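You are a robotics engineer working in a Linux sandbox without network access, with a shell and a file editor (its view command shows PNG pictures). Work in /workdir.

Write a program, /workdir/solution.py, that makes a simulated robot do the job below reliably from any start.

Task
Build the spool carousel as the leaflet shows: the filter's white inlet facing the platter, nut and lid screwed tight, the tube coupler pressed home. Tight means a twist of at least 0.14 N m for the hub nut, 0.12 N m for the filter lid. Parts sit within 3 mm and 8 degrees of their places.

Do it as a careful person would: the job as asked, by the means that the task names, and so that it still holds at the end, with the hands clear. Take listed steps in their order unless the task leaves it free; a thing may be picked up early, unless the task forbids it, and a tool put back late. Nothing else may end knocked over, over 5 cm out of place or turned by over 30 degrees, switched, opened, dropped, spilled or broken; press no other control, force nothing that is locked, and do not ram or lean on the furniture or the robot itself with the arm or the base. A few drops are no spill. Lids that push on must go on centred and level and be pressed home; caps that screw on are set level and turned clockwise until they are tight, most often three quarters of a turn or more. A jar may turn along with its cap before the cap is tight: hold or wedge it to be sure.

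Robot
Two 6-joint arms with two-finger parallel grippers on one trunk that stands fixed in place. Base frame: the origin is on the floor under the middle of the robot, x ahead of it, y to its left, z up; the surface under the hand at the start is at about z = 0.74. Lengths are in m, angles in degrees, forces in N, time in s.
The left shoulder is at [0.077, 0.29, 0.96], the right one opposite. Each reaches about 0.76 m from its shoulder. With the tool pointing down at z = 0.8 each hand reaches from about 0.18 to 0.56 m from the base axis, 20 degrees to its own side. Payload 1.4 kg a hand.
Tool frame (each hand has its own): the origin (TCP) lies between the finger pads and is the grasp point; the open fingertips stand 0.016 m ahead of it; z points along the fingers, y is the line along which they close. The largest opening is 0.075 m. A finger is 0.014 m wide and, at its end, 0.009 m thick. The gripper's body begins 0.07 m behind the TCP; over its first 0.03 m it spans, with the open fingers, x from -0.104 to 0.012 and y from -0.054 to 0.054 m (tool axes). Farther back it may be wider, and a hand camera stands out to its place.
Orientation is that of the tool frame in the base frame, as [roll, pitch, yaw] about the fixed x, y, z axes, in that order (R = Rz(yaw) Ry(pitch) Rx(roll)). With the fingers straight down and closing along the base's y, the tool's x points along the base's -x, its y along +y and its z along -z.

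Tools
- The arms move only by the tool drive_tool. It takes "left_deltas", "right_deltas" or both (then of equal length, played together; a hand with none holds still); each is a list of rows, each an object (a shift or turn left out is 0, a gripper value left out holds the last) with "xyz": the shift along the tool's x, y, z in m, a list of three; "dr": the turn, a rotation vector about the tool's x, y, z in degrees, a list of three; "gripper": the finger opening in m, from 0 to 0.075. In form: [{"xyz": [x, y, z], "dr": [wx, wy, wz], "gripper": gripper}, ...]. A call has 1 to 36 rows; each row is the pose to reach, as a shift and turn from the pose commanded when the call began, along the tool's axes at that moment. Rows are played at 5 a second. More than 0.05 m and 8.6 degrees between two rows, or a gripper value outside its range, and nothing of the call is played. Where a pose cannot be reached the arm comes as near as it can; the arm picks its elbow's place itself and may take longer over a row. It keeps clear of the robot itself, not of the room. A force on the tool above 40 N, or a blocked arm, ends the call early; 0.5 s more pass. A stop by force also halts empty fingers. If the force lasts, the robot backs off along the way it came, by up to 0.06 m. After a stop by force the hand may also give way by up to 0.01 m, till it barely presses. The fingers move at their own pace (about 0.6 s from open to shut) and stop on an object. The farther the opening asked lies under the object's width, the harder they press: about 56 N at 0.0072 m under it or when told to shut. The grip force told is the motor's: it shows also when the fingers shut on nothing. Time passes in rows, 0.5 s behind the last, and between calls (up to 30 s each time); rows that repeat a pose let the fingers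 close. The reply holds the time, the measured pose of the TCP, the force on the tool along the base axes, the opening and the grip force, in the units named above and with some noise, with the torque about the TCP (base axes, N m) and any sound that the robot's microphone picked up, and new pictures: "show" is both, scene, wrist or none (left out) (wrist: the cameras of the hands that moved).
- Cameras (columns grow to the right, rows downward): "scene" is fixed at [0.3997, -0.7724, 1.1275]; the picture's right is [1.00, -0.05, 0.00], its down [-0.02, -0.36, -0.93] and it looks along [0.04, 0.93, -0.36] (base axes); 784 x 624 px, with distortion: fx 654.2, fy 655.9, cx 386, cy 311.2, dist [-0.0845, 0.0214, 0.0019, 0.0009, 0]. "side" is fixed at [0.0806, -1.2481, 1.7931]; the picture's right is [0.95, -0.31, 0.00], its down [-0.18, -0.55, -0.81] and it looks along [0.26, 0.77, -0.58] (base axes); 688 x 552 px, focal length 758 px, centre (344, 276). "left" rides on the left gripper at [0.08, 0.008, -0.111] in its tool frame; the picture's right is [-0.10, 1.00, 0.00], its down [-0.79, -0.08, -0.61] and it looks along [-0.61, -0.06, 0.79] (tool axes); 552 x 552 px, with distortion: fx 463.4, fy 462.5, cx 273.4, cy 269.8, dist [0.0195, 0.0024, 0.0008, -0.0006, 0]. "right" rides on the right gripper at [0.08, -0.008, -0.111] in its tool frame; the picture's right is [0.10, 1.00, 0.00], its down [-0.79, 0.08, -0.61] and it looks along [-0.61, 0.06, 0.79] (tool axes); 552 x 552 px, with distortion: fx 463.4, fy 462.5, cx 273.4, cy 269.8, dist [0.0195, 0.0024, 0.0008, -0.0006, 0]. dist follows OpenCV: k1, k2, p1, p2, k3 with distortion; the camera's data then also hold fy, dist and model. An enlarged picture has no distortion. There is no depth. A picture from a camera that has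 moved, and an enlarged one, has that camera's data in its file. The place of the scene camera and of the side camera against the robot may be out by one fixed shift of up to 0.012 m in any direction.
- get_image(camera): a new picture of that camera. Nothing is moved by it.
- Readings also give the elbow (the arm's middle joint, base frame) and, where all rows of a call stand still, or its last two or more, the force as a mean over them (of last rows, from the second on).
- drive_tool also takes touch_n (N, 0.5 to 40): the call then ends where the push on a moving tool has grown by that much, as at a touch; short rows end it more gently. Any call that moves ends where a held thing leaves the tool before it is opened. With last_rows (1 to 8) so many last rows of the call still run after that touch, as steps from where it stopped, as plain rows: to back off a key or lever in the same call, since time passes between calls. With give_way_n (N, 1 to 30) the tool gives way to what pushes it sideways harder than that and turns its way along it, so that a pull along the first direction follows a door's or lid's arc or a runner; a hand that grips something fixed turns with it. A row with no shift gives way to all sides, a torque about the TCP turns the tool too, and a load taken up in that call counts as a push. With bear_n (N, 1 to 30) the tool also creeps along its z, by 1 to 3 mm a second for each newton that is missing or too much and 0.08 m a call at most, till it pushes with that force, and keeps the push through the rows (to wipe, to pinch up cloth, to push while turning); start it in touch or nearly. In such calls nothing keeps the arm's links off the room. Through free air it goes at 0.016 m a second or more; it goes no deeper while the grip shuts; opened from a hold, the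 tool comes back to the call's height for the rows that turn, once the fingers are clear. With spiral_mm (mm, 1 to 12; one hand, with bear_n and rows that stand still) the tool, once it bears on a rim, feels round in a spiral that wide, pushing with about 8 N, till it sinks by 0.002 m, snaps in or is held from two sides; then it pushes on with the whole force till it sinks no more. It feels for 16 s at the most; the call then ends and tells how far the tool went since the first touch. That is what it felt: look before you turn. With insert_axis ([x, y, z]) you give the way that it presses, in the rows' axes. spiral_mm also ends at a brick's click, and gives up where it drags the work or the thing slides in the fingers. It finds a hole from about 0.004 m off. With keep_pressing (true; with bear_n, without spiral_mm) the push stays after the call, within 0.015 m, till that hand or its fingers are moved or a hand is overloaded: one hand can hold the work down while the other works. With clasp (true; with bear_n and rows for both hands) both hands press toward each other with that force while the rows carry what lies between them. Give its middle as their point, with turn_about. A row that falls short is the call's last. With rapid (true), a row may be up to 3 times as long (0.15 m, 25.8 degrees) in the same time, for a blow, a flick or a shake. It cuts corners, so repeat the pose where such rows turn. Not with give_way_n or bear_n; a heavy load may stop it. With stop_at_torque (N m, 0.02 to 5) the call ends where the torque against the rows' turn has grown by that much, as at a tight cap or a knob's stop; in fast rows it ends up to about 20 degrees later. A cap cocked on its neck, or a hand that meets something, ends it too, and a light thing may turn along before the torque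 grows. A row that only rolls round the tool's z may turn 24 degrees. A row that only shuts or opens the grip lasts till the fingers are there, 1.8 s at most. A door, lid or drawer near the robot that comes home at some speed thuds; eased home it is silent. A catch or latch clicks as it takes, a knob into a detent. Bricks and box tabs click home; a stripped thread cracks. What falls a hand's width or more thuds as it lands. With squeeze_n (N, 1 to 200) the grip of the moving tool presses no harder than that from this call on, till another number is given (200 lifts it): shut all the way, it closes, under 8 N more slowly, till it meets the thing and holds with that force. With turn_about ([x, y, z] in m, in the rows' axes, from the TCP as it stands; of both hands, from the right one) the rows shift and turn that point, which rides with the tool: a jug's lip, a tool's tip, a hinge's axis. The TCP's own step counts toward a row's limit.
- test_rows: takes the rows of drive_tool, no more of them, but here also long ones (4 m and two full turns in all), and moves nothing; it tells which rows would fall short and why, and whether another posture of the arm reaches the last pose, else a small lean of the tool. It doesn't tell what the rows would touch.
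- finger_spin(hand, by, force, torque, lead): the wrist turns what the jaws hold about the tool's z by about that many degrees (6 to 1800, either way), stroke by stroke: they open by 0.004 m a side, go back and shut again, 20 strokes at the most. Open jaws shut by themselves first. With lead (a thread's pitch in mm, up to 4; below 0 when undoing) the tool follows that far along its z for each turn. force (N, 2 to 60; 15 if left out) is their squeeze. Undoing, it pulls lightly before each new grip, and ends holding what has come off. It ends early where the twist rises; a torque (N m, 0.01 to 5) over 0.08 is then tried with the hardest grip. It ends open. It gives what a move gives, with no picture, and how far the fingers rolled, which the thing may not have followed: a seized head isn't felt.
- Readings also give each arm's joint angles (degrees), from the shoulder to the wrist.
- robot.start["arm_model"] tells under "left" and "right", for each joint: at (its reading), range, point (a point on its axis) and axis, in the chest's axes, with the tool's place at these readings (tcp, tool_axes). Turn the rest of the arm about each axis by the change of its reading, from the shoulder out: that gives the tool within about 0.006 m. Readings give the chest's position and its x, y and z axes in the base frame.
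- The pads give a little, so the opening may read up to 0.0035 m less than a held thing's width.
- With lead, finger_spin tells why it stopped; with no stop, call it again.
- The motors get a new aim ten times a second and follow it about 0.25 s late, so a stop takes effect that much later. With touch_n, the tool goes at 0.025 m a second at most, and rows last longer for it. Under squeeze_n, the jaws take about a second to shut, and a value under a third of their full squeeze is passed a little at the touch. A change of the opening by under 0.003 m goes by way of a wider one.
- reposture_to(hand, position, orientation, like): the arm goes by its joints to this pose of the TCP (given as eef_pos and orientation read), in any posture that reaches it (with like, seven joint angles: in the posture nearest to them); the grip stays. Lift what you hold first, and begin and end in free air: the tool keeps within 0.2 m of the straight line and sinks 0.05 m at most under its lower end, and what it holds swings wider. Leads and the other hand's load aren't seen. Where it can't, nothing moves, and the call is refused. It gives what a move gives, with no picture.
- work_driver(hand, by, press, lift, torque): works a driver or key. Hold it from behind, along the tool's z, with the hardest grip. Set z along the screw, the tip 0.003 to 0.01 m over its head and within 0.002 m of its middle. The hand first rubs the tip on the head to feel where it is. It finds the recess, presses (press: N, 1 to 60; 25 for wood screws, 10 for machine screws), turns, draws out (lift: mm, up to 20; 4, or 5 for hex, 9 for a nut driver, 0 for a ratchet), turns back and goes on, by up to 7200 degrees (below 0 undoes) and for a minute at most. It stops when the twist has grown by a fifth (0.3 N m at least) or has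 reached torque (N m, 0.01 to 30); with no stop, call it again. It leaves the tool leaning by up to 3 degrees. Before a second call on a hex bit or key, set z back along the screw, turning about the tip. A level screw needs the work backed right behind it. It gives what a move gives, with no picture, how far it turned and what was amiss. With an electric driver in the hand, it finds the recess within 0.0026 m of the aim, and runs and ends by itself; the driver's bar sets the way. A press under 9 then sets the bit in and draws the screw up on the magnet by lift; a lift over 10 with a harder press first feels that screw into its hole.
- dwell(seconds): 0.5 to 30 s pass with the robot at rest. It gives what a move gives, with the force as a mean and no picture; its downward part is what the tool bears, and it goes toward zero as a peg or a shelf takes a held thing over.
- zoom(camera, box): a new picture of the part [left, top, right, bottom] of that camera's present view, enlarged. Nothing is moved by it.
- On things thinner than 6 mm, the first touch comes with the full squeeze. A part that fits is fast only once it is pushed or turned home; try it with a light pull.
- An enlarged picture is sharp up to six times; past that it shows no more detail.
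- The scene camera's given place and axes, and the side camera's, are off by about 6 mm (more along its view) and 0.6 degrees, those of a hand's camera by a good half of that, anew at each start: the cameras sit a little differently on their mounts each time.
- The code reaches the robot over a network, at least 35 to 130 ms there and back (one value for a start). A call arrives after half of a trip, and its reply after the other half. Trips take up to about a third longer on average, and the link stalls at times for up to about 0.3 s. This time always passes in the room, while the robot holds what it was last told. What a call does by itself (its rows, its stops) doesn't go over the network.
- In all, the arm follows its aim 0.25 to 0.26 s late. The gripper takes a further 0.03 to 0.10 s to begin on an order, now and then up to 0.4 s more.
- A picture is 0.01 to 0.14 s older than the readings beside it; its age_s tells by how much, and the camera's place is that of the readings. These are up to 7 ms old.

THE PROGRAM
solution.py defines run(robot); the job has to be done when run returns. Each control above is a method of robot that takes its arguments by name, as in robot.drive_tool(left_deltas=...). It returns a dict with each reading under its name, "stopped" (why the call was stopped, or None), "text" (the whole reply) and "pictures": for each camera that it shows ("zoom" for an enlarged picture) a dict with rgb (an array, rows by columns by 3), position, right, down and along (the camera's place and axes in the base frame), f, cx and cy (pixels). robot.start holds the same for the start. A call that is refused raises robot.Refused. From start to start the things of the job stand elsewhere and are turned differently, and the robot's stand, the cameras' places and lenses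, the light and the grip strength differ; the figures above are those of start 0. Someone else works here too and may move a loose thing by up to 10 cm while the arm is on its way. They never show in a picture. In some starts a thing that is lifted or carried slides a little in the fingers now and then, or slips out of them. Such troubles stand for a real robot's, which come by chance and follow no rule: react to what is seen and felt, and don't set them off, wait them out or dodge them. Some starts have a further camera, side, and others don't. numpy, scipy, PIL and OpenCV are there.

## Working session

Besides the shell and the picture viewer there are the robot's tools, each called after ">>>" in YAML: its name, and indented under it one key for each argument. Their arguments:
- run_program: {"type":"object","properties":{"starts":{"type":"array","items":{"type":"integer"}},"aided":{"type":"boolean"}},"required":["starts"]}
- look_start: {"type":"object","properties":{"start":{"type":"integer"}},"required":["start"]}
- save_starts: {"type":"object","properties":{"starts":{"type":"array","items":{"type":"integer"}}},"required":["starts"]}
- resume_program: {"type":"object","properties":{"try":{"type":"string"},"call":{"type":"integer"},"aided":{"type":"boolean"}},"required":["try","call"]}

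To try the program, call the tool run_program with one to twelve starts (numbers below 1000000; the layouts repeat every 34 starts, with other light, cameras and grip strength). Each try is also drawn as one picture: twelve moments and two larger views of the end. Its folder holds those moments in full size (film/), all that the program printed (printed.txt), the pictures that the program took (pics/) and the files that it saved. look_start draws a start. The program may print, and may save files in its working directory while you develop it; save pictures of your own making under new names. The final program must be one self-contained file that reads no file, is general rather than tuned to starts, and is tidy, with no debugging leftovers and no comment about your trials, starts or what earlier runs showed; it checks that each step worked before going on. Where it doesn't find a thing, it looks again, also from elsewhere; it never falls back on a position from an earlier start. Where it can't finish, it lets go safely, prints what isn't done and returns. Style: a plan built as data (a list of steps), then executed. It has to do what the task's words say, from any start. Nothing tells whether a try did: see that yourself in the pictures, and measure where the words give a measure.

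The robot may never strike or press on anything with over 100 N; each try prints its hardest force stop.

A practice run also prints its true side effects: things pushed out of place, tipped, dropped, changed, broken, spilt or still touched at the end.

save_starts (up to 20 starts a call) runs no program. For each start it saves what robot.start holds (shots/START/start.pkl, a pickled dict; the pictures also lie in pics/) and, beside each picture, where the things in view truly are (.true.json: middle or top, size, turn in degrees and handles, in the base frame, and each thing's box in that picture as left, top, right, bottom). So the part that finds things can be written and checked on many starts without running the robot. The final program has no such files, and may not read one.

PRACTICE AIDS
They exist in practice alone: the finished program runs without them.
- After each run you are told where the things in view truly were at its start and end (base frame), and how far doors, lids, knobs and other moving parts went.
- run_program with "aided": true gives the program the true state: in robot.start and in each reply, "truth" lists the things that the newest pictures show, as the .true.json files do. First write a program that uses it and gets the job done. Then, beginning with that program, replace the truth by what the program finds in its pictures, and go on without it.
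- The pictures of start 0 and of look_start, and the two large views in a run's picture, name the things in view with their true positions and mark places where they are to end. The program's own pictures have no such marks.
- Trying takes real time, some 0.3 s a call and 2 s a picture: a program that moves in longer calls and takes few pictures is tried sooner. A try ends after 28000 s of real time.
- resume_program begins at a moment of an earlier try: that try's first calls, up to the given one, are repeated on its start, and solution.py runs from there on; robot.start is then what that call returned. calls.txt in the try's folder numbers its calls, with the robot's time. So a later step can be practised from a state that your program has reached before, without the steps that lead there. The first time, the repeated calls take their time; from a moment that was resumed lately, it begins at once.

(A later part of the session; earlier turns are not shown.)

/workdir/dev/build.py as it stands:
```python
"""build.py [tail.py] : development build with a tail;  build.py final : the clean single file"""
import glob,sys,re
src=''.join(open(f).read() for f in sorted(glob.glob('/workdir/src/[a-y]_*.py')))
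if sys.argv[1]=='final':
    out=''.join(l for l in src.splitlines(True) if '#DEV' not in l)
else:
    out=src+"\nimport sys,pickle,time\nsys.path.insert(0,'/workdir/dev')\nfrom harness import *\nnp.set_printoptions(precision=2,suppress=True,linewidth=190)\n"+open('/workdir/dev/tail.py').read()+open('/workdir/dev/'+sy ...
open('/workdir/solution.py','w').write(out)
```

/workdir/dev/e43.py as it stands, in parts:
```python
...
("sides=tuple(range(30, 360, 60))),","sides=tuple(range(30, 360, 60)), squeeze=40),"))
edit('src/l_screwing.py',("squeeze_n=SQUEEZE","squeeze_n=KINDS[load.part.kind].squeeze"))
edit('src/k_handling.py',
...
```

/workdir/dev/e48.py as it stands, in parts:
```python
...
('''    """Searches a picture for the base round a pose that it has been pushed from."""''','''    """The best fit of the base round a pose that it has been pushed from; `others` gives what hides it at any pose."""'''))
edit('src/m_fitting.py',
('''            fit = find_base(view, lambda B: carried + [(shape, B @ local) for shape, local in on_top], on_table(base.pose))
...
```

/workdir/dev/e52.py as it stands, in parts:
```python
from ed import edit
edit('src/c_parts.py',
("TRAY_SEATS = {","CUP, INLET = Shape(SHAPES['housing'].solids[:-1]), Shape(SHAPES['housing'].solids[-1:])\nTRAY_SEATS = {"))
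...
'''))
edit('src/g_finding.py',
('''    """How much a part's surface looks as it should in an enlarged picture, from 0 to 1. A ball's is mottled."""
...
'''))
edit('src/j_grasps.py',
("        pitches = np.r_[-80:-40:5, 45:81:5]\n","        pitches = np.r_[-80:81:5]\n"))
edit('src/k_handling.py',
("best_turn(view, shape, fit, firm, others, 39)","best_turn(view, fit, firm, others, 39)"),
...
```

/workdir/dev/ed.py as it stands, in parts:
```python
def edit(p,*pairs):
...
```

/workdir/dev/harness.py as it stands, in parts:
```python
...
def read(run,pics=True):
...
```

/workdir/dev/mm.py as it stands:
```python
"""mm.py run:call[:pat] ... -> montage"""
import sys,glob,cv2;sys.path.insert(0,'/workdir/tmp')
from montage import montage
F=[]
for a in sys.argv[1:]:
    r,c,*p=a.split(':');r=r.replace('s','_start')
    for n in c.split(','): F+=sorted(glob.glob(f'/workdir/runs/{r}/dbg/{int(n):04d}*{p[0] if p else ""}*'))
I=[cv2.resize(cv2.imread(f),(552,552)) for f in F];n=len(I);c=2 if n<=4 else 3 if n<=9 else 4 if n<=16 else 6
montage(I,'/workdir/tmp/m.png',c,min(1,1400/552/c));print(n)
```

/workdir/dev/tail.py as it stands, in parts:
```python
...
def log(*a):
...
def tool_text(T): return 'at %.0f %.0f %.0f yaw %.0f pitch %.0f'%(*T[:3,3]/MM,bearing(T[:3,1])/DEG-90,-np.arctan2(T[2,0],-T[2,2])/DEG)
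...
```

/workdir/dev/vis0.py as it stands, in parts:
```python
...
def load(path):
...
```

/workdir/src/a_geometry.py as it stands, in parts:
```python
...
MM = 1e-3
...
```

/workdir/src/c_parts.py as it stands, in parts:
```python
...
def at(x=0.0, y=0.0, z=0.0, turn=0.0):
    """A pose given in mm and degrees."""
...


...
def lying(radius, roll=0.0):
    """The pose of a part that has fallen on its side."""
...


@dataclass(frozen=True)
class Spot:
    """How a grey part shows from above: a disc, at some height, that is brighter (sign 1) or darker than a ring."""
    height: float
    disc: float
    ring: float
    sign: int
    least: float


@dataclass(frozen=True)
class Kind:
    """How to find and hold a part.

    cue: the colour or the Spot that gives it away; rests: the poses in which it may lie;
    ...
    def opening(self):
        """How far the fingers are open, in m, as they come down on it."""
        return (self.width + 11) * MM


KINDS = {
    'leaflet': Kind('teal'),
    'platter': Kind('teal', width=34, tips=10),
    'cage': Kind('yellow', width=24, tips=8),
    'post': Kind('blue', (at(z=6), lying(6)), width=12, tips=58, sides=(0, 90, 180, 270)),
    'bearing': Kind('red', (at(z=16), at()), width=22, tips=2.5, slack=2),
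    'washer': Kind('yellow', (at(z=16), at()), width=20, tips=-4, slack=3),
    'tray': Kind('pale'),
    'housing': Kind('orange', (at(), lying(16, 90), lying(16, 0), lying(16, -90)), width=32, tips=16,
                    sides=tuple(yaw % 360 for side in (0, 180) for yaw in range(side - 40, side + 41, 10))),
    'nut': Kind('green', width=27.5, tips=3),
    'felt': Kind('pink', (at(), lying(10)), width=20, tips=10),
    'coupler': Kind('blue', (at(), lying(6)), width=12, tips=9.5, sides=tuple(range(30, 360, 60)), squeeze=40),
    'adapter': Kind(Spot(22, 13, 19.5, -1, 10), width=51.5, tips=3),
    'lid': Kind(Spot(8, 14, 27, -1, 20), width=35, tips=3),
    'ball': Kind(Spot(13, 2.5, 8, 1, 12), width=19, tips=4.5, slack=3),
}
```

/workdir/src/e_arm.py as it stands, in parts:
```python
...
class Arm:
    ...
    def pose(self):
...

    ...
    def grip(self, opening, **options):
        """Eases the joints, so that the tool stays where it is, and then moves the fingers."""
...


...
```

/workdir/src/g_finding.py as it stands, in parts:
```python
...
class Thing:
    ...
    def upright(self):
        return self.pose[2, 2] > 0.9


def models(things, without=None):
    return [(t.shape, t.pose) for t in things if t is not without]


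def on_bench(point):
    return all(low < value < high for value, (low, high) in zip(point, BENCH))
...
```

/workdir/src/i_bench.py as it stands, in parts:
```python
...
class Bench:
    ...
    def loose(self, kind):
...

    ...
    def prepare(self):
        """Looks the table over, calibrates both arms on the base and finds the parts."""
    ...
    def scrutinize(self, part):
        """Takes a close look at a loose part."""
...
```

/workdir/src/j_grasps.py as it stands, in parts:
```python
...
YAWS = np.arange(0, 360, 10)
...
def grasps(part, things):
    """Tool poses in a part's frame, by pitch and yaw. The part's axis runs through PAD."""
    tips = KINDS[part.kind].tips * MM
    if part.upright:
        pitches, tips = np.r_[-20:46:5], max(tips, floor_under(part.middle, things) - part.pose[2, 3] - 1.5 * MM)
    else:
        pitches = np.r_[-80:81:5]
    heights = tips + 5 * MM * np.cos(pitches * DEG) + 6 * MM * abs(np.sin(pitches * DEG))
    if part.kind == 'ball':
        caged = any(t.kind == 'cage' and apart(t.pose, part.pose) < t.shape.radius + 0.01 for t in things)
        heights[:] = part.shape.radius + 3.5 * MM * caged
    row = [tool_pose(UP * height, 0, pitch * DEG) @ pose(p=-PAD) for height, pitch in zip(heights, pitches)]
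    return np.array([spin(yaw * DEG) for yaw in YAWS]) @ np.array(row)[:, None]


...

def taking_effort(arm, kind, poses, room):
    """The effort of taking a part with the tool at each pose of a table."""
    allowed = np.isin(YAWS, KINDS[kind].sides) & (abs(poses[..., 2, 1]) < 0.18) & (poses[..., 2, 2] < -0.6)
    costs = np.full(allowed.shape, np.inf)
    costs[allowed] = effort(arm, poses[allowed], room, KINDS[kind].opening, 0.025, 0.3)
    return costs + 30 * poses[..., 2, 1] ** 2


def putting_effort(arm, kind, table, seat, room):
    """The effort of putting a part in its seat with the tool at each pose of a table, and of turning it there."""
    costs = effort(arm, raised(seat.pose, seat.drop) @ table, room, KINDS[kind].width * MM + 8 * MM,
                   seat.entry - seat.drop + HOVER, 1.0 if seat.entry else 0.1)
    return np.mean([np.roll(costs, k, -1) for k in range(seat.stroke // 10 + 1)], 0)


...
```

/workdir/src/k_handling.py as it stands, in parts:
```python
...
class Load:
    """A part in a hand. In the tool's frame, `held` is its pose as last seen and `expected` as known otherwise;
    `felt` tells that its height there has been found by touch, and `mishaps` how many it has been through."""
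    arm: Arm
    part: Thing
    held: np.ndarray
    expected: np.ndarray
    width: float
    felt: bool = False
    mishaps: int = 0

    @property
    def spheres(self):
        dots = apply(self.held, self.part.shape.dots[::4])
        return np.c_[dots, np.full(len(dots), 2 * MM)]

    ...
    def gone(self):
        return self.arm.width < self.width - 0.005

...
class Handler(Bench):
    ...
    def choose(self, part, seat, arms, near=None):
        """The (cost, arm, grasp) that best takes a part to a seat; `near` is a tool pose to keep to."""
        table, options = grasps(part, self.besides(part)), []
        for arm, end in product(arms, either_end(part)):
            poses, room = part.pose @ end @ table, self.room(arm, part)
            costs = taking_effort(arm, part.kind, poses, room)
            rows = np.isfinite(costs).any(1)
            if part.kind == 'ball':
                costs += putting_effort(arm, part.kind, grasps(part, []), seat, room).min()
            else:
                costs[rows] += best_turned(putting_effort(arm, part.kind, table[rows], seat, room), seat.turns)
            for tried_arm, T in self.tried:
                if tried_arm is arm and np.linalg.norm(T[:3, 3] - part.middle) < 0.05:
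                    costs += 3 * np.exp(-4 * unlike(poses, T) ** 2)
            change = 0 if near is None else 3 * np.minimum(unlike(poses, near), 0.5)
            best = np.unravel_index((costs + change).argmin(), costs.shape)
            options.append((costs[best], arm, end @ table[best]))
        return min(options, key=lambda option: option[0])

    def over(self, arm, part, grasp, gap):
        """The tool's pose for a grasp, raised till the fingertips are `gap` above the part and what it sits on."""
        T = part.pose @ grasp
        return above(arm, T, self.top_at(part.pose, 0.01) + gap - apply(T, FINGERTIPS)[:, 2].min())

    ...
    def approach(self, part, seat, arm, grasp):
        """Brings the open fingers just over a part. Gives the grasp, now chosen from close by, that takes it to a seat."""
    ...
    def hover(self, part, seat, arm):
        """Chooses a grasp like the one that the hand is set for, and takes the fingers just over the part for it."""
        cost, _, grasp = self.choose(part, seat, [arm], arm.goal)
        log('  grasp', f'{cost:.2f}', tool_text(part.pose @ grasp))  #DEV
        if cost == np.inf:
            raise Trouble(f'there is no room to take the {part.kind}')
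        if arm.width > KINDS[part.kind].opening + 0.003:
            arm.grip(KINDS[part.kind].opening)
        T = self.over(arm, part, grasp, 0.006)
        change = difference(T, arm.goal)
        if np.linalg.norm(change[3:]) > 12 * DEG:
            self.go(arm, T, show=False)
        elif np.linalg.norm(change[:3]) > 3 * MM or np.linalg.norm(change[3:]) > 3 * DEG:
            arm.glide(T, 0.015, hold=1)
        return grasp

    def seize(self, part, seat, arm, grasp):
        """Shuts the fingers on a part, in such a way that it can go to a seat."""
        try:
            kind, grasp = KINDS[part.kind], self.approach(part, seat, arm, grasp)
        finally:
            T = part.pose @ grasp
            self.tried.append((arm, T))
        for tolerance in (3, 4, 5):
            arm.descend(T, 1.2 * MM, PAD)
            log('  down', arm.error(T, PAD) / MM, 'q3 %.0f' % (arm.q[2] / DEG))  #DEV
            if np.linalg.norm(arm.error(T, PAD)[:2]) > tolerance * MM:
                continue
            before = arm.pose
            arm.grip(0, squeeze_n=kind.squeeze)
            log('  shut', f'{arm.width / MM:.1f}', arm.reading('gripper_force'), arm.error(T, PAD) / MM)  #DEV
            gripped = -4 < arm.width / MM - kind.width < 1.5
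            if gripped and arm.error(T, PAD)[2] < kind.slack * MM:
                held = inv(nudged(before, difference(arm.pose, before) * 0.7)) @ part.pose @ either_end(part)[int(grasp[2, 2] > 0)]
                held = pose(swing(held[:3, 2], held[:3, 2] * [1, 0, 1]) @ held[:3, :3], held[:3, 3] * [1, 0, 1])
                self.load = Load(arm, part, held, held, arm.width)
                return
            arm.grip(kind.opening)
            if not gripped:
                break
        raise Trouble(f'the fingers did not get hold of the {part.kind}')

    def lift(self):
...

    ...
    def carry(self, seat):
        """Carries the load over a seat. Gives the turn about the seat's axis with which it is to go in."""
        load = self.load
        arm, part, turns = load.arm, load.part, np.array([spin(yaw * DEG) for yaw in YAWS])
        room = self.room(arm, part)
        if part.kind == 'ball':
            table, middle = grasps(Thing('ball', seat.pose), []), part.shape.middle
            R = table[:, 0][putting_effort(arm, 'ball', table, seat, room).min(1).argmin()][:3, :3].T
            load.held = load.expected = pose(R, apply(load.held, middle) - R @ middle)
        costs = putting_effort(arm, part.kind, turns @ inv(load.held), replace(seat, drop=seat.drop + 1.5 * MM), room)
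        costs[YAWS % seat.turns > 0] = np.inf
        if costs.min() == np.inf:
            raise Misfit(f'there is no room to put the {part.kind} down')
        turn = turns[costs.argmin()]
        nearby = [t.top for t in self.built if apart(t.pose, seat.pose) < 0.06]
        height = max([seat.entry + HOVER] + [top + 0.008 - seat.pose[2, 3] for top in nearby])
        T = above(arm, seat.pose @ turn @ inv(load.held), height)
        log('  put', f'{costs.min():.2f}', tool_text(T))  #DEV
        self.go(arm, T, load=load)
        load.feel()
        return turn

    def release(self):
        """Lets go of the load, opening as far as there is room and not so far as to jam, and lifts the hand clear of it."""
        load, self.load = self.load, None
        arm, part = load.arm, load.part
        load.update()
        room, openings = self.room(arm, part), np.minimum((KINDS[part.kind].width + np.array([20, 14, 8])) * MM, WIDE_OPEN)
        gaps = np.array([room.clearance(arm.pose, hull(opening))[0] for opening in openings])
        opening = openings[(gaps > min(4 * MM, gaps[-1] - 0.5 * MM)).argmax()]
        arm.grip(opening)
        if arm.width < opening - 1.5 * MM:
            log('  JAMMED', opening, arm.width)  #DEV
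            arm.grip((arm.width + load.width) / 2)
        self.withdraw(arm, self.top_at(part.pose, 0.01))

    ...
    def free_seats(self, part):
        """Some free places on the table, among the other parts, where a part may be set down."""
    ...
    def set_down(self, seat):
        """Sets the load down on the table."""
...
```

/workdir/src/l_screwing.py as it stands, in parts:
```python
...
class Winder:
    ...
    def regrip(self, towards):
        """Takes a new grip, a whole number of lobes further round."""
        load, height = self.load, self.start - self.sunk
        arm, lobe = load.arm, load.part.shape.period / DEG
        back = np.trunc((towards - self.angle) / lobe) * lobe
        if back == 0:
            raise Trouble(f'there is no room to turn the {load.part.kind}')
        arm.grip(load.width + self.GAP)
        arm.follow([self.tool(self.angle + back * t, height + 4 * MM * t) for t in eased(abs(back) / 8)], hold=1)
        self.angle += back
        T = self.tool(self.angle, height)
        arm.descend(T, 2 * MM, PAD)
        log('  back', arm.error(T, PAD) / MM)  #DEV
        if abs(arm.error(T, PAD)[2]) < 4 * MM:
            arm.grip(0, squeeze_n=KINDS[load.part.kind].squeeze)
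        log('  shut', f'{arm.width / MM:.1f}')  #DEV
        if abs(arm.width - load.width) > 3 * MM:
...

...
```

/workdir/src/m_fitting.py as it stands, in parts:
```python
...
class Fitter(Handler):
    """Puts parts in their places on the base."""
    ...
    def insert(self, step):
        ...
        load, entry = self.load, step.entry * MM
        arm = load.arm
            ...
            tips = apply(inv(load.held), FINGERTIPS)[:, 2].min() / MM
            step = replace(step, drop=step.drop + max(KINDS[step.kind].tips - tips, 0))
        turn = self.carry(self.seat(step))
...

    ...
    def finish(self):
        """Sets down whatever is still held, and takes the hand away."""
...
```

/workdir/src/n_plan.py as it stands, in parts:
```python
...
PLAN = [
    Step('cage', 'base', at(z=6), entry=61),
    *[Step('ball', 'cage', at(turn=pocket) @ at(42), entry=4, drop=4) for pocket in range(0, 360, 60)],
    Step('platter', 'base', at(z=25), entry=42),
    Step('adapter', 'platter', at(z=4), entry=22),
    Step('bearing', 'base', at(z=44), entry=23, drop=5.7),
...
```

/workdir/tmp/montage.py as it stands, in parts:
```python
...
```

```bash
cd /workdir; grep -A8 "STEP coupler" runs/03[01]*/log.txt | grep shut | awk '{print $3}' | xargs; cat > dev/e53.py <<'E'
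from ed import edit
edit('src/c_parts.py',
('''@dataclass(frozen=True)
class Kind:
    """How to find and hold a part.

    cue: the colour or the Spot that gives it away; rests: the poses in which it may lie;
    width, tips and slack: where the fingers take it, as its width, their ends' height and how much higher these may be, in mm;
    sides: the yaws, in degrees, from which the hand may take it; squeeze: how hard it is held, in N.
    """
    cue: object
    rests: tuple = (at(),)
    width: float = 0.0
    tips: float = 0.0
    slack: float = 4.0
''','''@dataclass(frozen=True)
class Hold:
    """Where the fingers take a part: its width there, their ends' height and how much higher these may be, in mm.

    sides: the yaws, in degrees, from which the hand may come; squeeze: how hard it holds, in N.
    """
    width: float
    tips: float
    slack: float = 4.0
'''),
('''        return (self.width + 11) * MM

''','''        return (self.width + 11) * MM


@dataclass(frozen=True)
class Kind:
    """cue: the colour or the Spot that gives a part away; rests: the poses in which it may lie;
    fallen: how it is held if it lies on its side and `hold` will not do for that."""
    cue: object
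    hold: Hold = None
    rests: tuple = (at(),)
    fallen: Hold = None

'''),
('''    'platter': Kind('teal', width=34, tips=10),
    'cage': Kind('yellow', width=24, tips=8),
    'post': Kind('blue', (at(z=6), lying(6)), width=12, tips=58, sides=(0, 90, 180, 270)),
    'bearing': Kind('red', (at(z=16), at()), width=22, tips=2.5, slack=2),
    'washer': Kind('yellow', (at(z=16), at()), width=20, tips=-4, slack=3),
    'tray': Kind('pale'),
    'housing': Kind('orange', (at(), lying(16, 90), lying(16, 0), lying(16, -90)), width=32, tips=16,
                    sides=tuple(yaw % 360 for side in (0, 180) for yaw in range(side - 40, side + 41, 10))),
    'nut': Kind('green', width=27.5, tips=3),
    'felt': Kind('pink', (at(), lying(10)), width=20, tips=10),
    'coupler': Kind('blue', (at(), lying(6)), width=12, tips=9.5, sides=tuple(range(30, 360, 60)), squeeze=40),
    'adapter': Kind(Spot(22, 13, 19.5, -1, 10), width=51.5, tips=3),
    'lid': Kind(Spot(8, 14, 27, -1, 20), width=35, tips=3),
    'ball': Kind(Spot(13, 2.5, 8, 1, 12), width=19, tips=4.5, slack=3),
''','''    'platter': Kind('teal', Hold(34, 10)),
    'cage': Kind('yellow', Hold(24, 8)),
    'post': Kind('blue', Hold(12, 58, sides=(0, 90, 180, 270)), (at(z=6), lying(6))),
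    'bearing': Kind('red', Hold(22, 2.5, slack=2), (at(z=16), at())),
    'washer': Kind('yellow', Hold(20, -4, slack=3), (at(z=16), at())),
    'tray': Kind('pale'),
    'housing': Kind('orange', Hold(32, 16, sides=(*range(0, 41, 10), *range(140, 221, 10), *range(320, 360, 10))),
                    (at(), lying(16, 90), lying(16, 0), lying(16, -90))),
    'nut': Kind('green', Hold(27.5, 3)),
    'felt': Kind('pink', Hold(20, 10), (at(), lying(10))),
    'coupler': Kind('blue', Hold(12, 9.5, sides=tuple(range(30, 360, 60)), squeeze=40), (at(), lying(6)), Hold(4, 25, squeeze=40)),
    'adapter': Kind(Spot(22, 13, 19.5, -1, 10), Hold(51.5, 3)),
    'lid': Kind(Spot(8, 14, 27, -1, 20), Hold(35, 3)),
    'ball': Kind(Spot(13, 2.5, 8, 1, 12), Hold(19, 4.5, slack=3)),
'''))
edit('src/g_finding.py',
('''        return self.pose[2, 2] > 0.9

''','''        return self.pose[2, 2] > 0.9

    @property
    def hold(self):
        kind = KINDS[self.kind]
        return kind.fallen if kind.fallen and not self.upright else kind.hold

'''))
edit('src/j_grasps.py',
("tips = KINDS[part.kind].tips * MM","tips = part.hold.tips * MM"),
("def taking_effort(arm, kind, poses, room):","def taking_effort(arm, hold, poses, room):"),
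("np.isin(YAWS, KINDS[kind].sides)","np.isin(YAWS, hold.sides)"),
("room, KINDS[kind].opening, 0.025","room, hold.opening, 0.025"),
("def putting_effort(arm, kind, table, seat, room):","def putting_effort(arm, hold, table, seat, room):"),
("room, KINDS[kind].width * MM + 8 * MM,","room, (hold.width + 8) * MM,"))
edit('src/k_handling.py',
('''    part: Thing
    held: np.ndarray
''','''    part: Thing
    hold: Hold
    held: np.ndarray
'''),
("return self.arm.width < self.width - 0.005","return self.arm.width < max(self.width - 0.005, self.width / 2)"),
("taking_effort(arm, part.kind, poses, room)","taking_effort(arm, part.hold, poses, room)"),
("putting_effort(arm, part.kind, grasps(part, [])","putting_effort(arm, part.hold, grasps(part, [])"),
("putting_effort(arm, part.kind, table[rows]","putting_effort(arm, part.hold, table[rows]"),
('''        if arm.width > KINDS[part.kind].opening + 0.003:
            arm.grip(KINDS[part.kind].opening)
''','''        if arm.width > part.hold.opening + 0.003:
            arm.grip(part.hold.opening)
'''),
("            kind, grasp = KINDS[part.kind], self.approach(part, seat, arm, grasp)\n","            grasp = self.approach(part, seat, arm, grasp)\n"),
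("            T = part.pose @ grasp\n            self.tried","            T, hold = part.pose @ grasp, part.hold\n            self.tried"),
("squeeze_n=kind.squeeze","squeeze_n=hold.squeeze"),
("gripped = -4 < arm.width / MM - kind.width < 1.5","gripped = max(hold.width - 4, 1) < arm.width / MM < hold.width + 1.5"),
("< kind.slack * MM","< hold.slack * MM"),
("Load(arm, part, held, held, arm.width)","Load(arm, part, hold, held, held, arm.width)"),
("arm.grip(kind.opening)","arm.grip(hold.opening)"),
("putting_effort(arm, 'ball', table","putting_effort(arm, load.hold, table"),
("putting_effort(arm, part.kind, turns @","putting_effort(arm, load.hold, turns @"),
("(KINDS[part.kind].width + np.array","(load.hold.width + np.array"))
edit('src/l_screwing.py',("KINDS[load.part.kind].squeeze","load.hold.squeeze"))
edit('src/m_fitting.py',("KINDS[step.kind].tips - tips","load.hold.tips - tips"))
E
PYTHONPATH=dev python3 dev/e53.py; grep -n "KINDS\[" src/*.py | cut -c1-140; cat dev/an45.py
```

```text
12.4 12.0 12.5 12.3 12.4 12.5 12.8 12.6 12.3 12.5 12.2 12.5
src/g_finding.py:38:        kind = KINDS[self.kind]
src/g_finding.py:99:    shape, cue = SHAPES[kind], KINDS[kind].cue
src/g_finding.py:118:        floor = TABLE if kind in TRAY_SEATS and rest is KINDS[kind].rests[0] else floor_under(point, things)
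src/g_finding.py:142:    shape, cue = SHAPES[kind], KINDS[kind].cue
src/g_finding.py:157:    glint, found, circle = KINDS['ball'].cue, [], polar(1.0, np.arange(16) * 22.5 * DEG, 0.0)
src/g_finding.py:205:    for rest in KINDS[kind].rests:
src/i_bench.py:259:        view, rests = arm.zoom(part.middle, part.shape.size + reach + 0.002), KINDS[part.kind].rests
from lib import *
if os.environ.get("SP"): Arm.SPREAD[3,:2]=float(os.environ["SP"])*MM
import lib
class Stop(Exception): pass
for run in sys.argv[1:]:
    run=run.replace('s','_start');s=int(run.split('start')[1])%34
    out=[]
    lib.log=lambda *a: out.append(a) if 'reconciled' in a[0] else None
    R=Replay(run);b=Bench(R,PLAN)
    def stop(*a): raise Stop
    b.take_stock=stop
    try: b.prepare()
    except Stop: pass
    t=json.load(open(f'/workdir/shots/{s}/pics/000_scene.true.json'))['things'][0]
    print(run,'err',out[0][1][:2]-np.array(t['centre'][:2])*1000,round(wrap((out[0][2]-t['yaw'])*DEG)/DEG,1),np.array(out[0][3]),[ (a.offsets/DEG).round(1) for a in b.arms],[ (a.errors[3]/a.UNITS[3])[:3] for a in b.arms],flush=True)
```

```bash
cd /workdir; cat > dev/t7.py <<'E'
def run(robot):
    r=_R[0]=Rec(robot);r.scene=robot.start['pictures']['scene'];t0=time.time()
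    b=Fitter(r,PLAN)
    try:
        b.prepare()
        part=b.loose('coupler')[0]
        b.scrutinize(part)
        for k in range(2):
            opts=[(*b.choose(part,s,b.arms),s) for s in b.free_seats(part)]
            log([round(o[0],2) for o in opts]);c,arm,g,s=min(opts,key=lambda o:o[0])
            log('take',arm.name,tool_text(part.pose@g),part.hold)
            b.seize(part,s,arm,g);b.lift();b.set_down(s);b.scrutinize(part);log('upright',part.upright)
    except Exception: log('CRASH',traceback.format_exc())
    b.finish()
    log('END real %.0f'%(time.time()-t0))
E
python3 dev/build.py t7.py
```

```text
(no output)
```

>>> run_program:
  starts: [32,66]

```text
start 32: the program ran to its end; ended at 300 s after 97 calls; force stops 0; side effects: none; picture: runs/032_start32/film.png
truly, at the start (base frame, m): carousel base middle [0.309, 0.117, 0.773], turned -176.0 degrees; ball cage middle [0.28, 0.31, 0.749], turned 85.0 degrees; steel ball middle [0.372, -0.091, 0.749], turned -170.0 degrees; steel ball middle [0.395, -0.028, 0.749], turned 61.0 degrees; steel ball middle [0.454, -0.09, 0.749], turned -135.0 degrees; steel ball middle [0.399, -0.206, 0.749], turned 129.0 degrees; steel ball middle [0.568, 0.088, 0.749], turned -7.0 degrees; steel ball middle [0.516, -0.216, 0.749], turned 103.0 degrees; spool platter middle [0.444, 0.399, 0.753], turned 132.0 degrees; ball bearing middle [0.516, 0.205, 0.759], turned -90.0 degrees; hub adapter middle [0.261, -0.076, 0.751], turned 148.0 degrees; brass washer middle [0.516, 0.15, 0.757], turned -90.0 degrees; filter post middle [0.516, 0.09, 0.786], turned -90.0 degrees; filter housing middle [0.287, -0.172, 0.759], turned -141.0 degrees; felt wiper middle [0.445, -0.032, 0.755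], turned -43.0 degrees; hub nut middle [0.349, -0.173, 0.746], turned 35.0 degrees
truly, at the end (base frame, m): carousel base middle [0.309, 0.117, 0.773], turned -176.0 degrees; ball cage middle [0.28, 0.31, 0.749], turned 85.0 degrees; steel ball middle [0.372, -0.091, 0.749], turned -170.0 degrees; steel ball middle [0.395, -0.028, 0.749], turned 61.0 degrees; steel ball middle [0.454, -0.09, 0.749], turned -135.0 degrees; steel ball middle [0.399, -0.206, 0.749], turned 129.0 degrees; steel ball middle [0.568, 0.088, 0.749], turned -7.0 degrees; steel ball middle [0.516, -0.216, 0.749], turned 103.0 degrees; spool platter middle [0.444, 0.399, 0.753], turned 132.0 degrees; ball bearing middle [0.504, 0.203, 0.759], turned -92.0 degrees; hub adapter middle [0.261, -0.076, 0.751], turned 148.0 degrees; brass washer middle [0.501, 0.148, 0.757], turned -96.0 degrees; filter post middle [0.498, 0.088, 0.786], turned -93.0 degrees; filter housing middle [0.287, -0.172, 0.759], turned -141.0 degrees; felt wiper middle [0.42, -0.032, 0.755], turned -32.0 degrees; hub nut middle [0.349, -0.173, 0.746], turned 35.0 degrees

start 66: the program ran to its end; ended at 275 s after 94 calls; force stops 0; side effects: none; picture: runs/032_start66/film.png
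truly, at the start (base frame, m): carousel base middle [0.309, 0.117, 0.773], turned -176.0 degrees; ball cage middle [0.28, 0.31, 0.749], turned 85.0 degrees; steel ball middle [0.372, -0.091, 0.749], turned -170.0 degrees; steel ball middle [0.395, -0.028, 0.749], turned 61.0 degrees; steel ball middle [0.454, -0.09, 0.749], turned -135.0 degrees; steel ball middle [0.399, -0.206, 0.749], turned 129.0 degrees; steel ball middle [0.568, 0.088, 0.749], turned -7.0 degrees; steel ball middle [0.516, -0.216, 0.749], turned 103.0 degrees; spool platter middle [0.443, 0.399, 0.753], turned 132.0 degrees; ball bearing middle [0.516, 0.205, 0.759], turned -90.0 degrees; hub adapter middle [0.261, -0.075, 0.751], turned 148.0 degrees; brass washer middle [0.516, 0.15, 0.757], turned -90.0 degrees; filter post middle [0.516, 0.09, 0.786], turned -90.0 degrees; filter housing middle [0.287, -0.172, 0.759], turned -141.0 degrees; felt wiper middle [0.445, -0.032, 0.755], turned -43.0 degrees; hub nut middle [0.349, -0.173, 0.746], turned 35.0 degrees
truly, at the end (base frame, m): carousel base middle [0.309, 0.117, 0.773], turned -176.0 degrees; ball cage middle [0.28, 0.31, 0.749], turned 85.0 degrees; steel ball middle [0.372, -0.091, 0.749], turned -170.0 degrees; steel ball middle [0.395, -0.028, 0.749], turned 61.0 degrees; steel ball middle [0.454, -0.09, 0.749], turned -135.0 degrees; steel ball middle [0.399, -0.206, 0.749], turned 129.0 degrees; steel ball middle [0.568, 0.088, 0.749], turned -7.0 degrees; steel ball middle [0.516, -0.216, 0.749], turned 103.0 degrees; spool platter middle [0.443, 0.399, 0.753], turned 132.0 degrees; ball bearing middle [0.516, 0.205, 0.759], turned -90.0 degrees; hub adapter middle [0.256, -0.077, 0.751], turned 148.0 degrees; brass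 washer middle [0.516, 0.15, 0.757], turned -90.0 degrees; filter post middle [0.516, 0.09, 0.786], turned -90.0 degrees; filter housing middle [0.291, -0.121, 0.759], turned -139.0 degrees; felt wiper middle [0.445, -0.032, 0.755], turned -43.0 degrees; hub nut middle [0.349, -0.173, 0.746], turned 35.0 degrees
```

```bash
cd /workdir; for s in 32 66; do echo == $s; grep -v "found [^c]\|agree\|shelf\|^ \[" runs/032_start$s/log.txt | cut -c1-150 | tail -38; done
```

```text
== 32
[31] right calibration [0.6 0.5 0.4 0.3 0.6 0.5 0.9 0.6] [0.9  0.91 0.93 0.95 0.91 0.79 0.89 0.83]
[41] left calibration [0.7 0.7 1.  0.8 0.5 0.6 0.6 1.1] [0.78 0.95 0.82 0.77 0.84 0.84 0.96 0.86]
[51] right calibration [0.7 0.6 0.5 0.3 0.6 0.8 1.1 1. ] [0.91 0.93 0.89 0.92 0.91 0.74 0.88 0.81]
[51]   reconciled [307.56 110.88 740.  ] -177.26866910064803 [np.float64(0.76), np.float64(0.77), np.float64(0.71), np.float64(0.71)]
       [860.05, 862.55, 864.66, 866.34, 867.6 , 868.6 , 869.61]]), array([[153.45, 154.7 , 155.95, 157.25, 158.44, 159.2 , 159.32],
       [869.51, 871.65, 873.09, 873.92, 874.23, 874.13, 873.75]])]
[51] found cage 0.77 [282.27 304.68 740.  ] 
[69] found coupler 0.32 [492.36  89.13 752.  ] lying
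[71]   measure coupler 0.83 0.96 124 (-0.4 0.2 0.4 | 2.8 -11.7 -0.3)
[71]   measure coupler 0.88 0.96 124 (-0.4 0.2 0.5 | 2.8 -11.8 -0.3)
[71] [np.float64(10.77), np.float64(inf), np.float64(inf), np.float64(10.73), np.float64(inf), np.float64(10.81)]
[71] take right at 502 50 760 yaw -258 pitch 45 Hold(width=4, tips=25, slack=4.0, sides=(0, 10, 20, 30, 40, 50, 60, 70, 80, 90, 100, 110, 120, 130, 14
[75]   measure coupler 0.90 0.94 128 (-0.1 -0.2 0.0 | -0.3 -0.0 0.1)
[75]   grasp 8.52 at 500 48 760 yaw -258 pitch 45
[78]   measure coupler 0.86 0.97 127 (-3.7 1.9 0.2 | -0.2 -0.3 0.0)
[78]   grasp 10.39 at 496 50 761 yaw -258 pitch 45
[84]   down [6.65 0.76 8.27] q3 51
[89]   down [4.94 0.77 7.96] q3 51
[94]   down [ 2.96 -0.4   7.62] q3 52
[96] CRASH Traceback (most recent call last):
  File "solution.py", line 2744, in run
    b.seize(part,s,arm,g);b.lift();b.set_down(s);b.scrutinize(part);log('upright',part.upright)
    ~~~~~~~^^^^^^^^^^^^^^
  File "solution.py", line 2045, in seize
    arm.grip(0, squeeze_n=hold.squeeze)
    ~~~~~~~~^^^^^^^^^^^^^^^^^^^^^^^^^^^
  File "solution.py", line 1023, in grip
    self.follow([self.pose], hold=1, grip=opening, free=False, grip_row=1, **options)
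    ~~~~~~~~~~~^^^^^^^^^^^^^^^^^^^^^^^^^^^^^^^^^^^^^^^^^^^^^^^^^^^^^^^^^^^^^^^^^^^^^^
  File "solution.py", line 999, in follow
    self.drive(rows + rows[-1:] * hold, grip, show, **options)
    ~~~~~~~~~~^^^^^^^^^^^^^^^^^^^^^^^^^^^^^^^^^^^^^^^^^^^^^^^^
  File "solution.py", line 970, in drive
    raise Trouble(f'the {self.name} arm was stopped: {why}')
<run_path>.Trouble: the right arm was stopped: stopped in row 2 (right hand): the held thing left the tool; the commanded pose is now the measured one

[97] END real 319
== 66
[31] right calibration [0.5 0.5 0.3 0.8 0.7 1.1 0.9 0.8] [0.86 0.91 0.9  0.86 0.83 0.9  0.81 0.8 ]
[41] left calibration [0.7 1.2 1.2 0.3 1.  0.5 0.8 0.6] [0.88 0.83 0.97 0.87 0.87 0.89 0.94 0.94]
[51] right calibration [0.5 0.4 0.9 0.7 0.6 0.7 0.6] [0.87 0.89 0.85 0.86 0.86 0.86 0.78]
[51]   reconciled [309.31 110.74 740.  ] -177.18678350456986 [np.float64(0.81), np.float64(0.81), np.float64(0.64), np.float64(0.64)]
       [861.01, 863.38, 865.52, 867.26, 868.54, 869.46, 870.29]]), array([[156.22, 158.33, 160.22, 162.07, 163.56, 164.04, 163.5 ],
       [869.43, 871.41, 872.66, 873.41, 873.77, 873.79, 873.49]])]
[51] found cage 0.77 [284.97 304.38 740.  ] 
[51] found coupler 0.33 [495.88  89.53 752.  ] lying
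[55]   measure coupler 0.91 0.95 125 (-0.1 0.2 0.4 | 2.2 -11.9 0.3)
[55] [np.float64(8.68), np.float64(9.98), np.float64(inf), np.float64(8.32), np.float64(8.89), np.float64(8.45)]
[55] take right at 503 48 760 yaw -259 pitch 50 Hold(width=4, tips=25, slack=4.0, sides=(0, 10, 20, 30, 40, 50, 60, 70, 80, 90, 100, 110, 120, 130, 14
[59]   measure coupler 0.95 0.92 133 (0.2 -1.1 0.3 | -0.3 -0.0 0.0)
[59]   grasp 8.77 at 502 48 760 yaw -258 pitch 50
[62]   measure coupler 0.96 0.97 131 (-0.1 -0.8 0.1 | -0.1 0.1 0.1)
[62]   grasp 7.96 at 502 48 760 yaw -258 pitch 50
[67]   down [-0.67 -0.09  2.38] q3 55
[68]   shut 2.4 50.4 [-0.4  -0.03  2.98]
[69]   put 0.94 at 318 -110 803 yaw -259 pitch -40
[71]   held 0.83 24 (0.3 0.9 -0.3 | -0.0 -1.7 -2.5)
[77]   measure coupler 0.91 0.95 129 (-0.2 0.3 -0.0 | 0.2 -0.2 -2.6)
[77] upright True
[77] [np.float64(0.06), np.float64(0.76), np.float64(0.44), np.float64(0.02), np.float64(0.33), np.float64(0.05)]
[77] take right at 320 -120 766 yaw 24 pitch -5 Hold(width=12, tips=9.5, slack=4.0, sides=(30, 90, 150, 210, 270, 330), squeeze=40)
[79]   measure coupler 0.94 0.95 131 (0.0 0.1 0.1 | 0.1 -0.1 0.9)
[79]   grasp 0.02 at 320 -121 766 yaw 23 pitch -5
[82]   measure coupler 0.91 0.96 126 (-0.1 -0.2 0.1 | -0.1 0.1 1.2)
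[82]   grasp 0.02 at 320 -121 766 yaw 24 pitch -5
[83]   down [-0.01 -0.01  0.3 ] q3 102
[84]   shut 12.2 37.6 [-0.15 -0.08  0.46]
[85]   put 0.01 at 321 -120 788 yaw 30 pitch -5
[87]   held 0.90 98 (0.7 0.2 0.2 | -0.1 -0.6 -0.2)
[93]   measure coupler 0.90 0.95 127 (0.1 0.2 -0.0 | 0.1 -0.2 0.1)
[93] upright True
[94] END real 289
```

```bash
cd /workdir; python3 dev/mm.py 032s32:75,78 032s66:59,62,71,77,79; cp tmp/m.png tmp/m1.png; cd dev; python3 pics.py 032s66 60-80; cat pics.py
```

```text
7
8
"""pics.py run a b [cols] : montage of the pictures in calls a..b"""
from lib import *
run=sys.argv[1].replace('s','_start');want=[int(x) for x in sys.argv[2].split(',')] if ',' in sys.argv[2] else range(*[int(x)+i for i,x in enumerate(sys.argv[2].split('-'))]);I=[];n=-1
for nm,kw,r in read(run,False):
    if not isinstance(r,dict): continue
    n+=1
    if n>max(want): break
    if n in want:
        for k,p in r['pictures'].items():
            im=cv2.resize(cv2.imdecode(p['rgb'],1)[:,:,::-1].copy(),(552,552));cv2.putText(im,f'{n} {k}',(5,25),0,.8,(255,0,255),2);I.append(im)
n=len(I);c=2 if n<=4 else 3 if n<=9 and n!=8 else 4 if n<=16 else 6
montage(I,'/workdir/tmp/m.png',c,min(1,1400/552/c));print(n)
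```

View /workdir/tmp/m1.png

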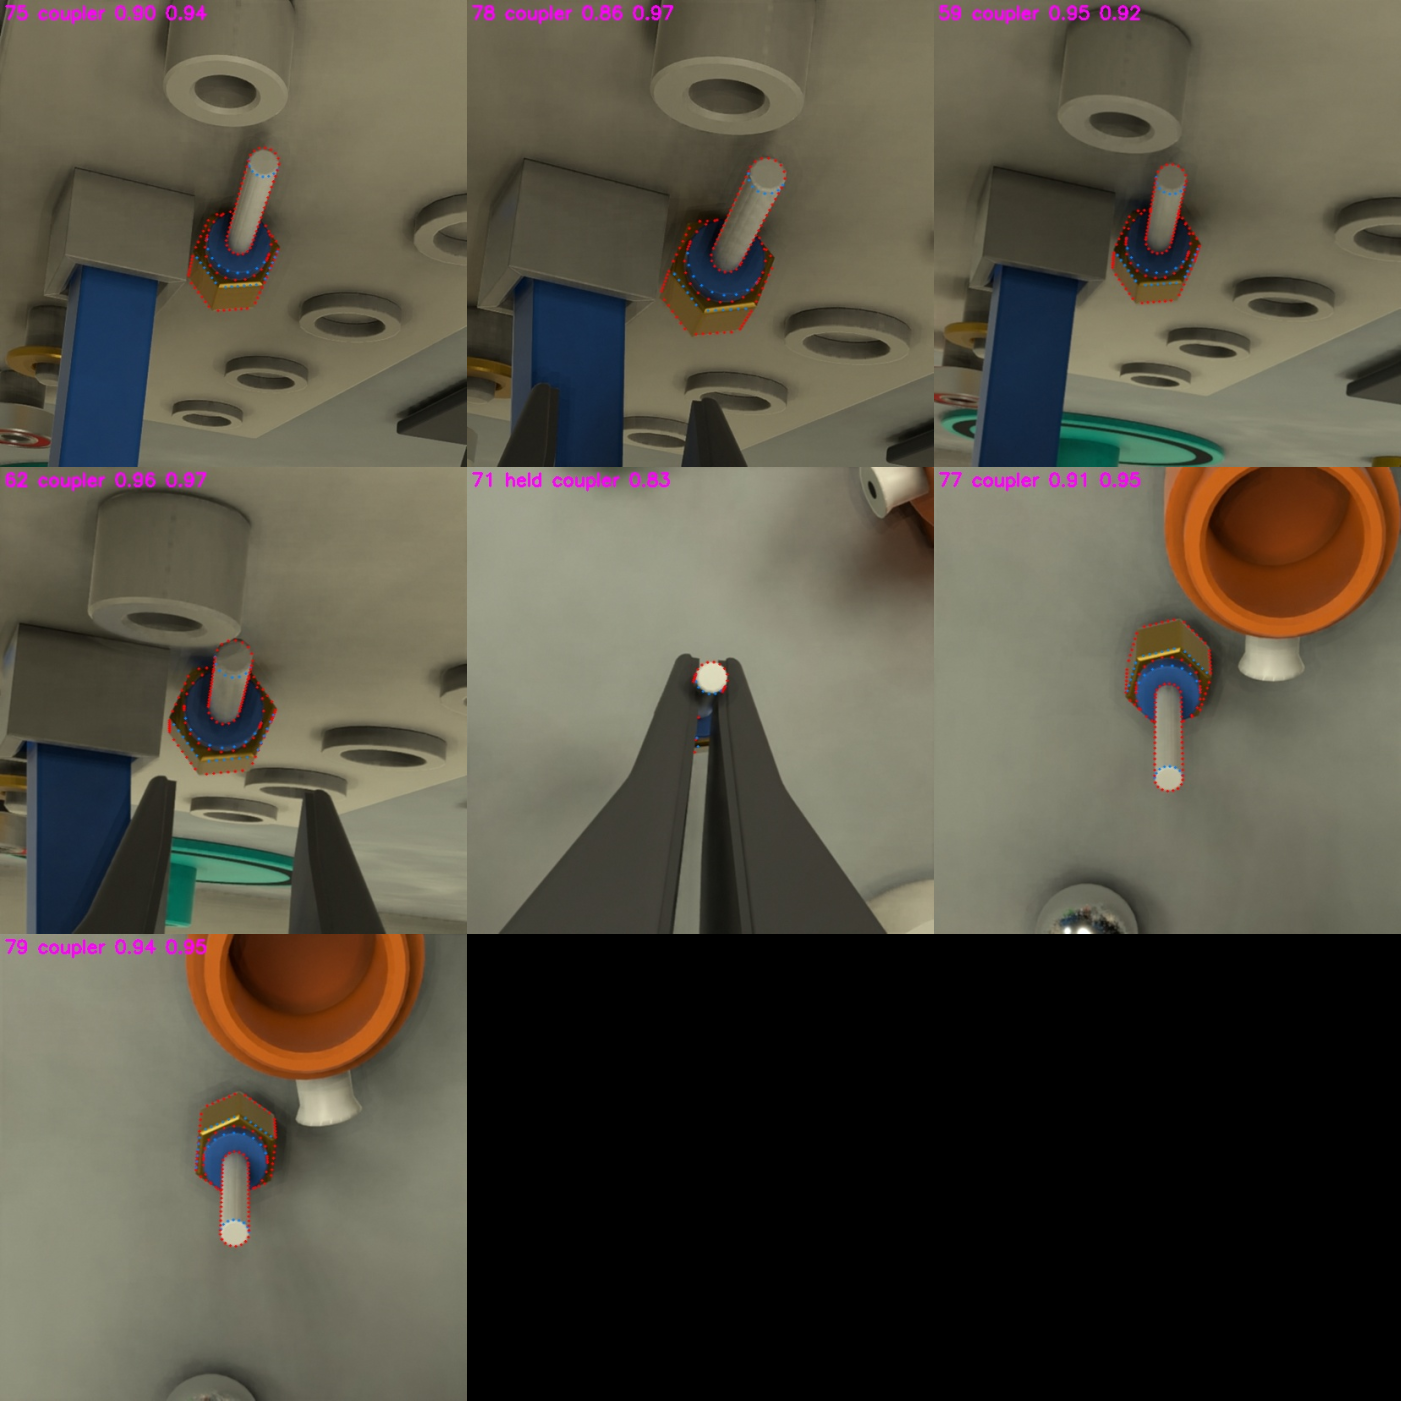

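View /workdir/tmp/m.png

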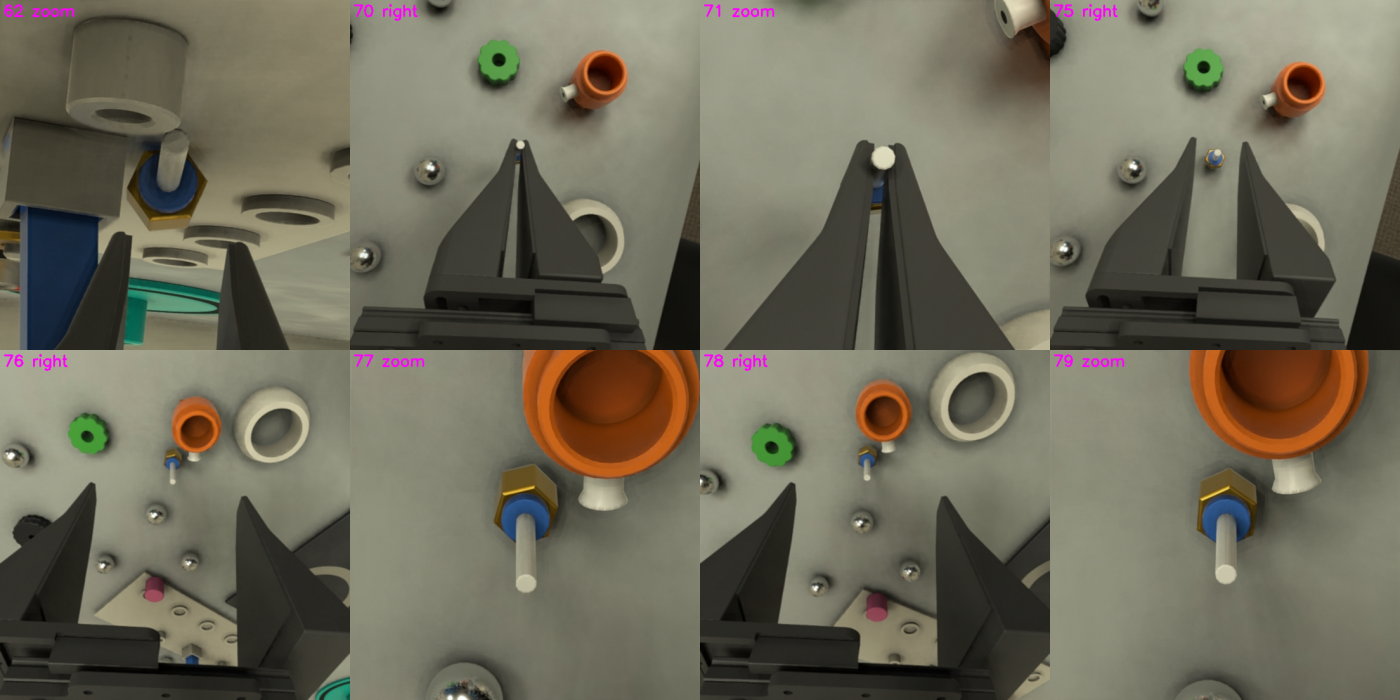

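```bash
cd /workdir/dev; cat > an55.py <<'E'
from lib import *
n=-1
for nm,kw,r in read('032_start32',False):
    if not isinstance(r,dict): continue
    n+=1
    if 72<=n<=96: print(n,nm,round(r['t'],1),np.array(r['right_eef_pos'])*1000,r['right_wrist_force'],r['right_grip_width'],r.get('heard'),r.get('stopped'))
E
python3 an55.py; ls ../runs/032_start32/film
```

```text
72 drive_tool 256.7 [ 281.1 -322.5 1045.5] [1.8, 0.3, 0.7] 0.0751 None None
73 reposture_to 257.6 [ 281.4 -322.  1045.5] [-2.3, -0.4, -1.9] 0.0751 None None
74 drive_tool 263.1 [512.2  58.9 804.4] [0.7, 0.4, 1.4] 0.0751 None None
00_0s.png
01_20s.png
02_34s.png
03_64s.png
04_78s.png
05_102s.png
06_122s.png
07_154s.png
08_178s.png
09_229s.png
10_257s.png
11_300s.pngTraceback (most recent call last):
  File "/workdir/dev/an55.py", line 6, in <module>
    if 72<=n<=96: print(n,nm,round(r['t'],1),np.array(r['right_eef_pos'])*1000,r['right_wrist_force'],r['right_grip_width'],r.get('heard'),r.get('stopped'))
                                   ~^^^^^
KeyError: 't'
```

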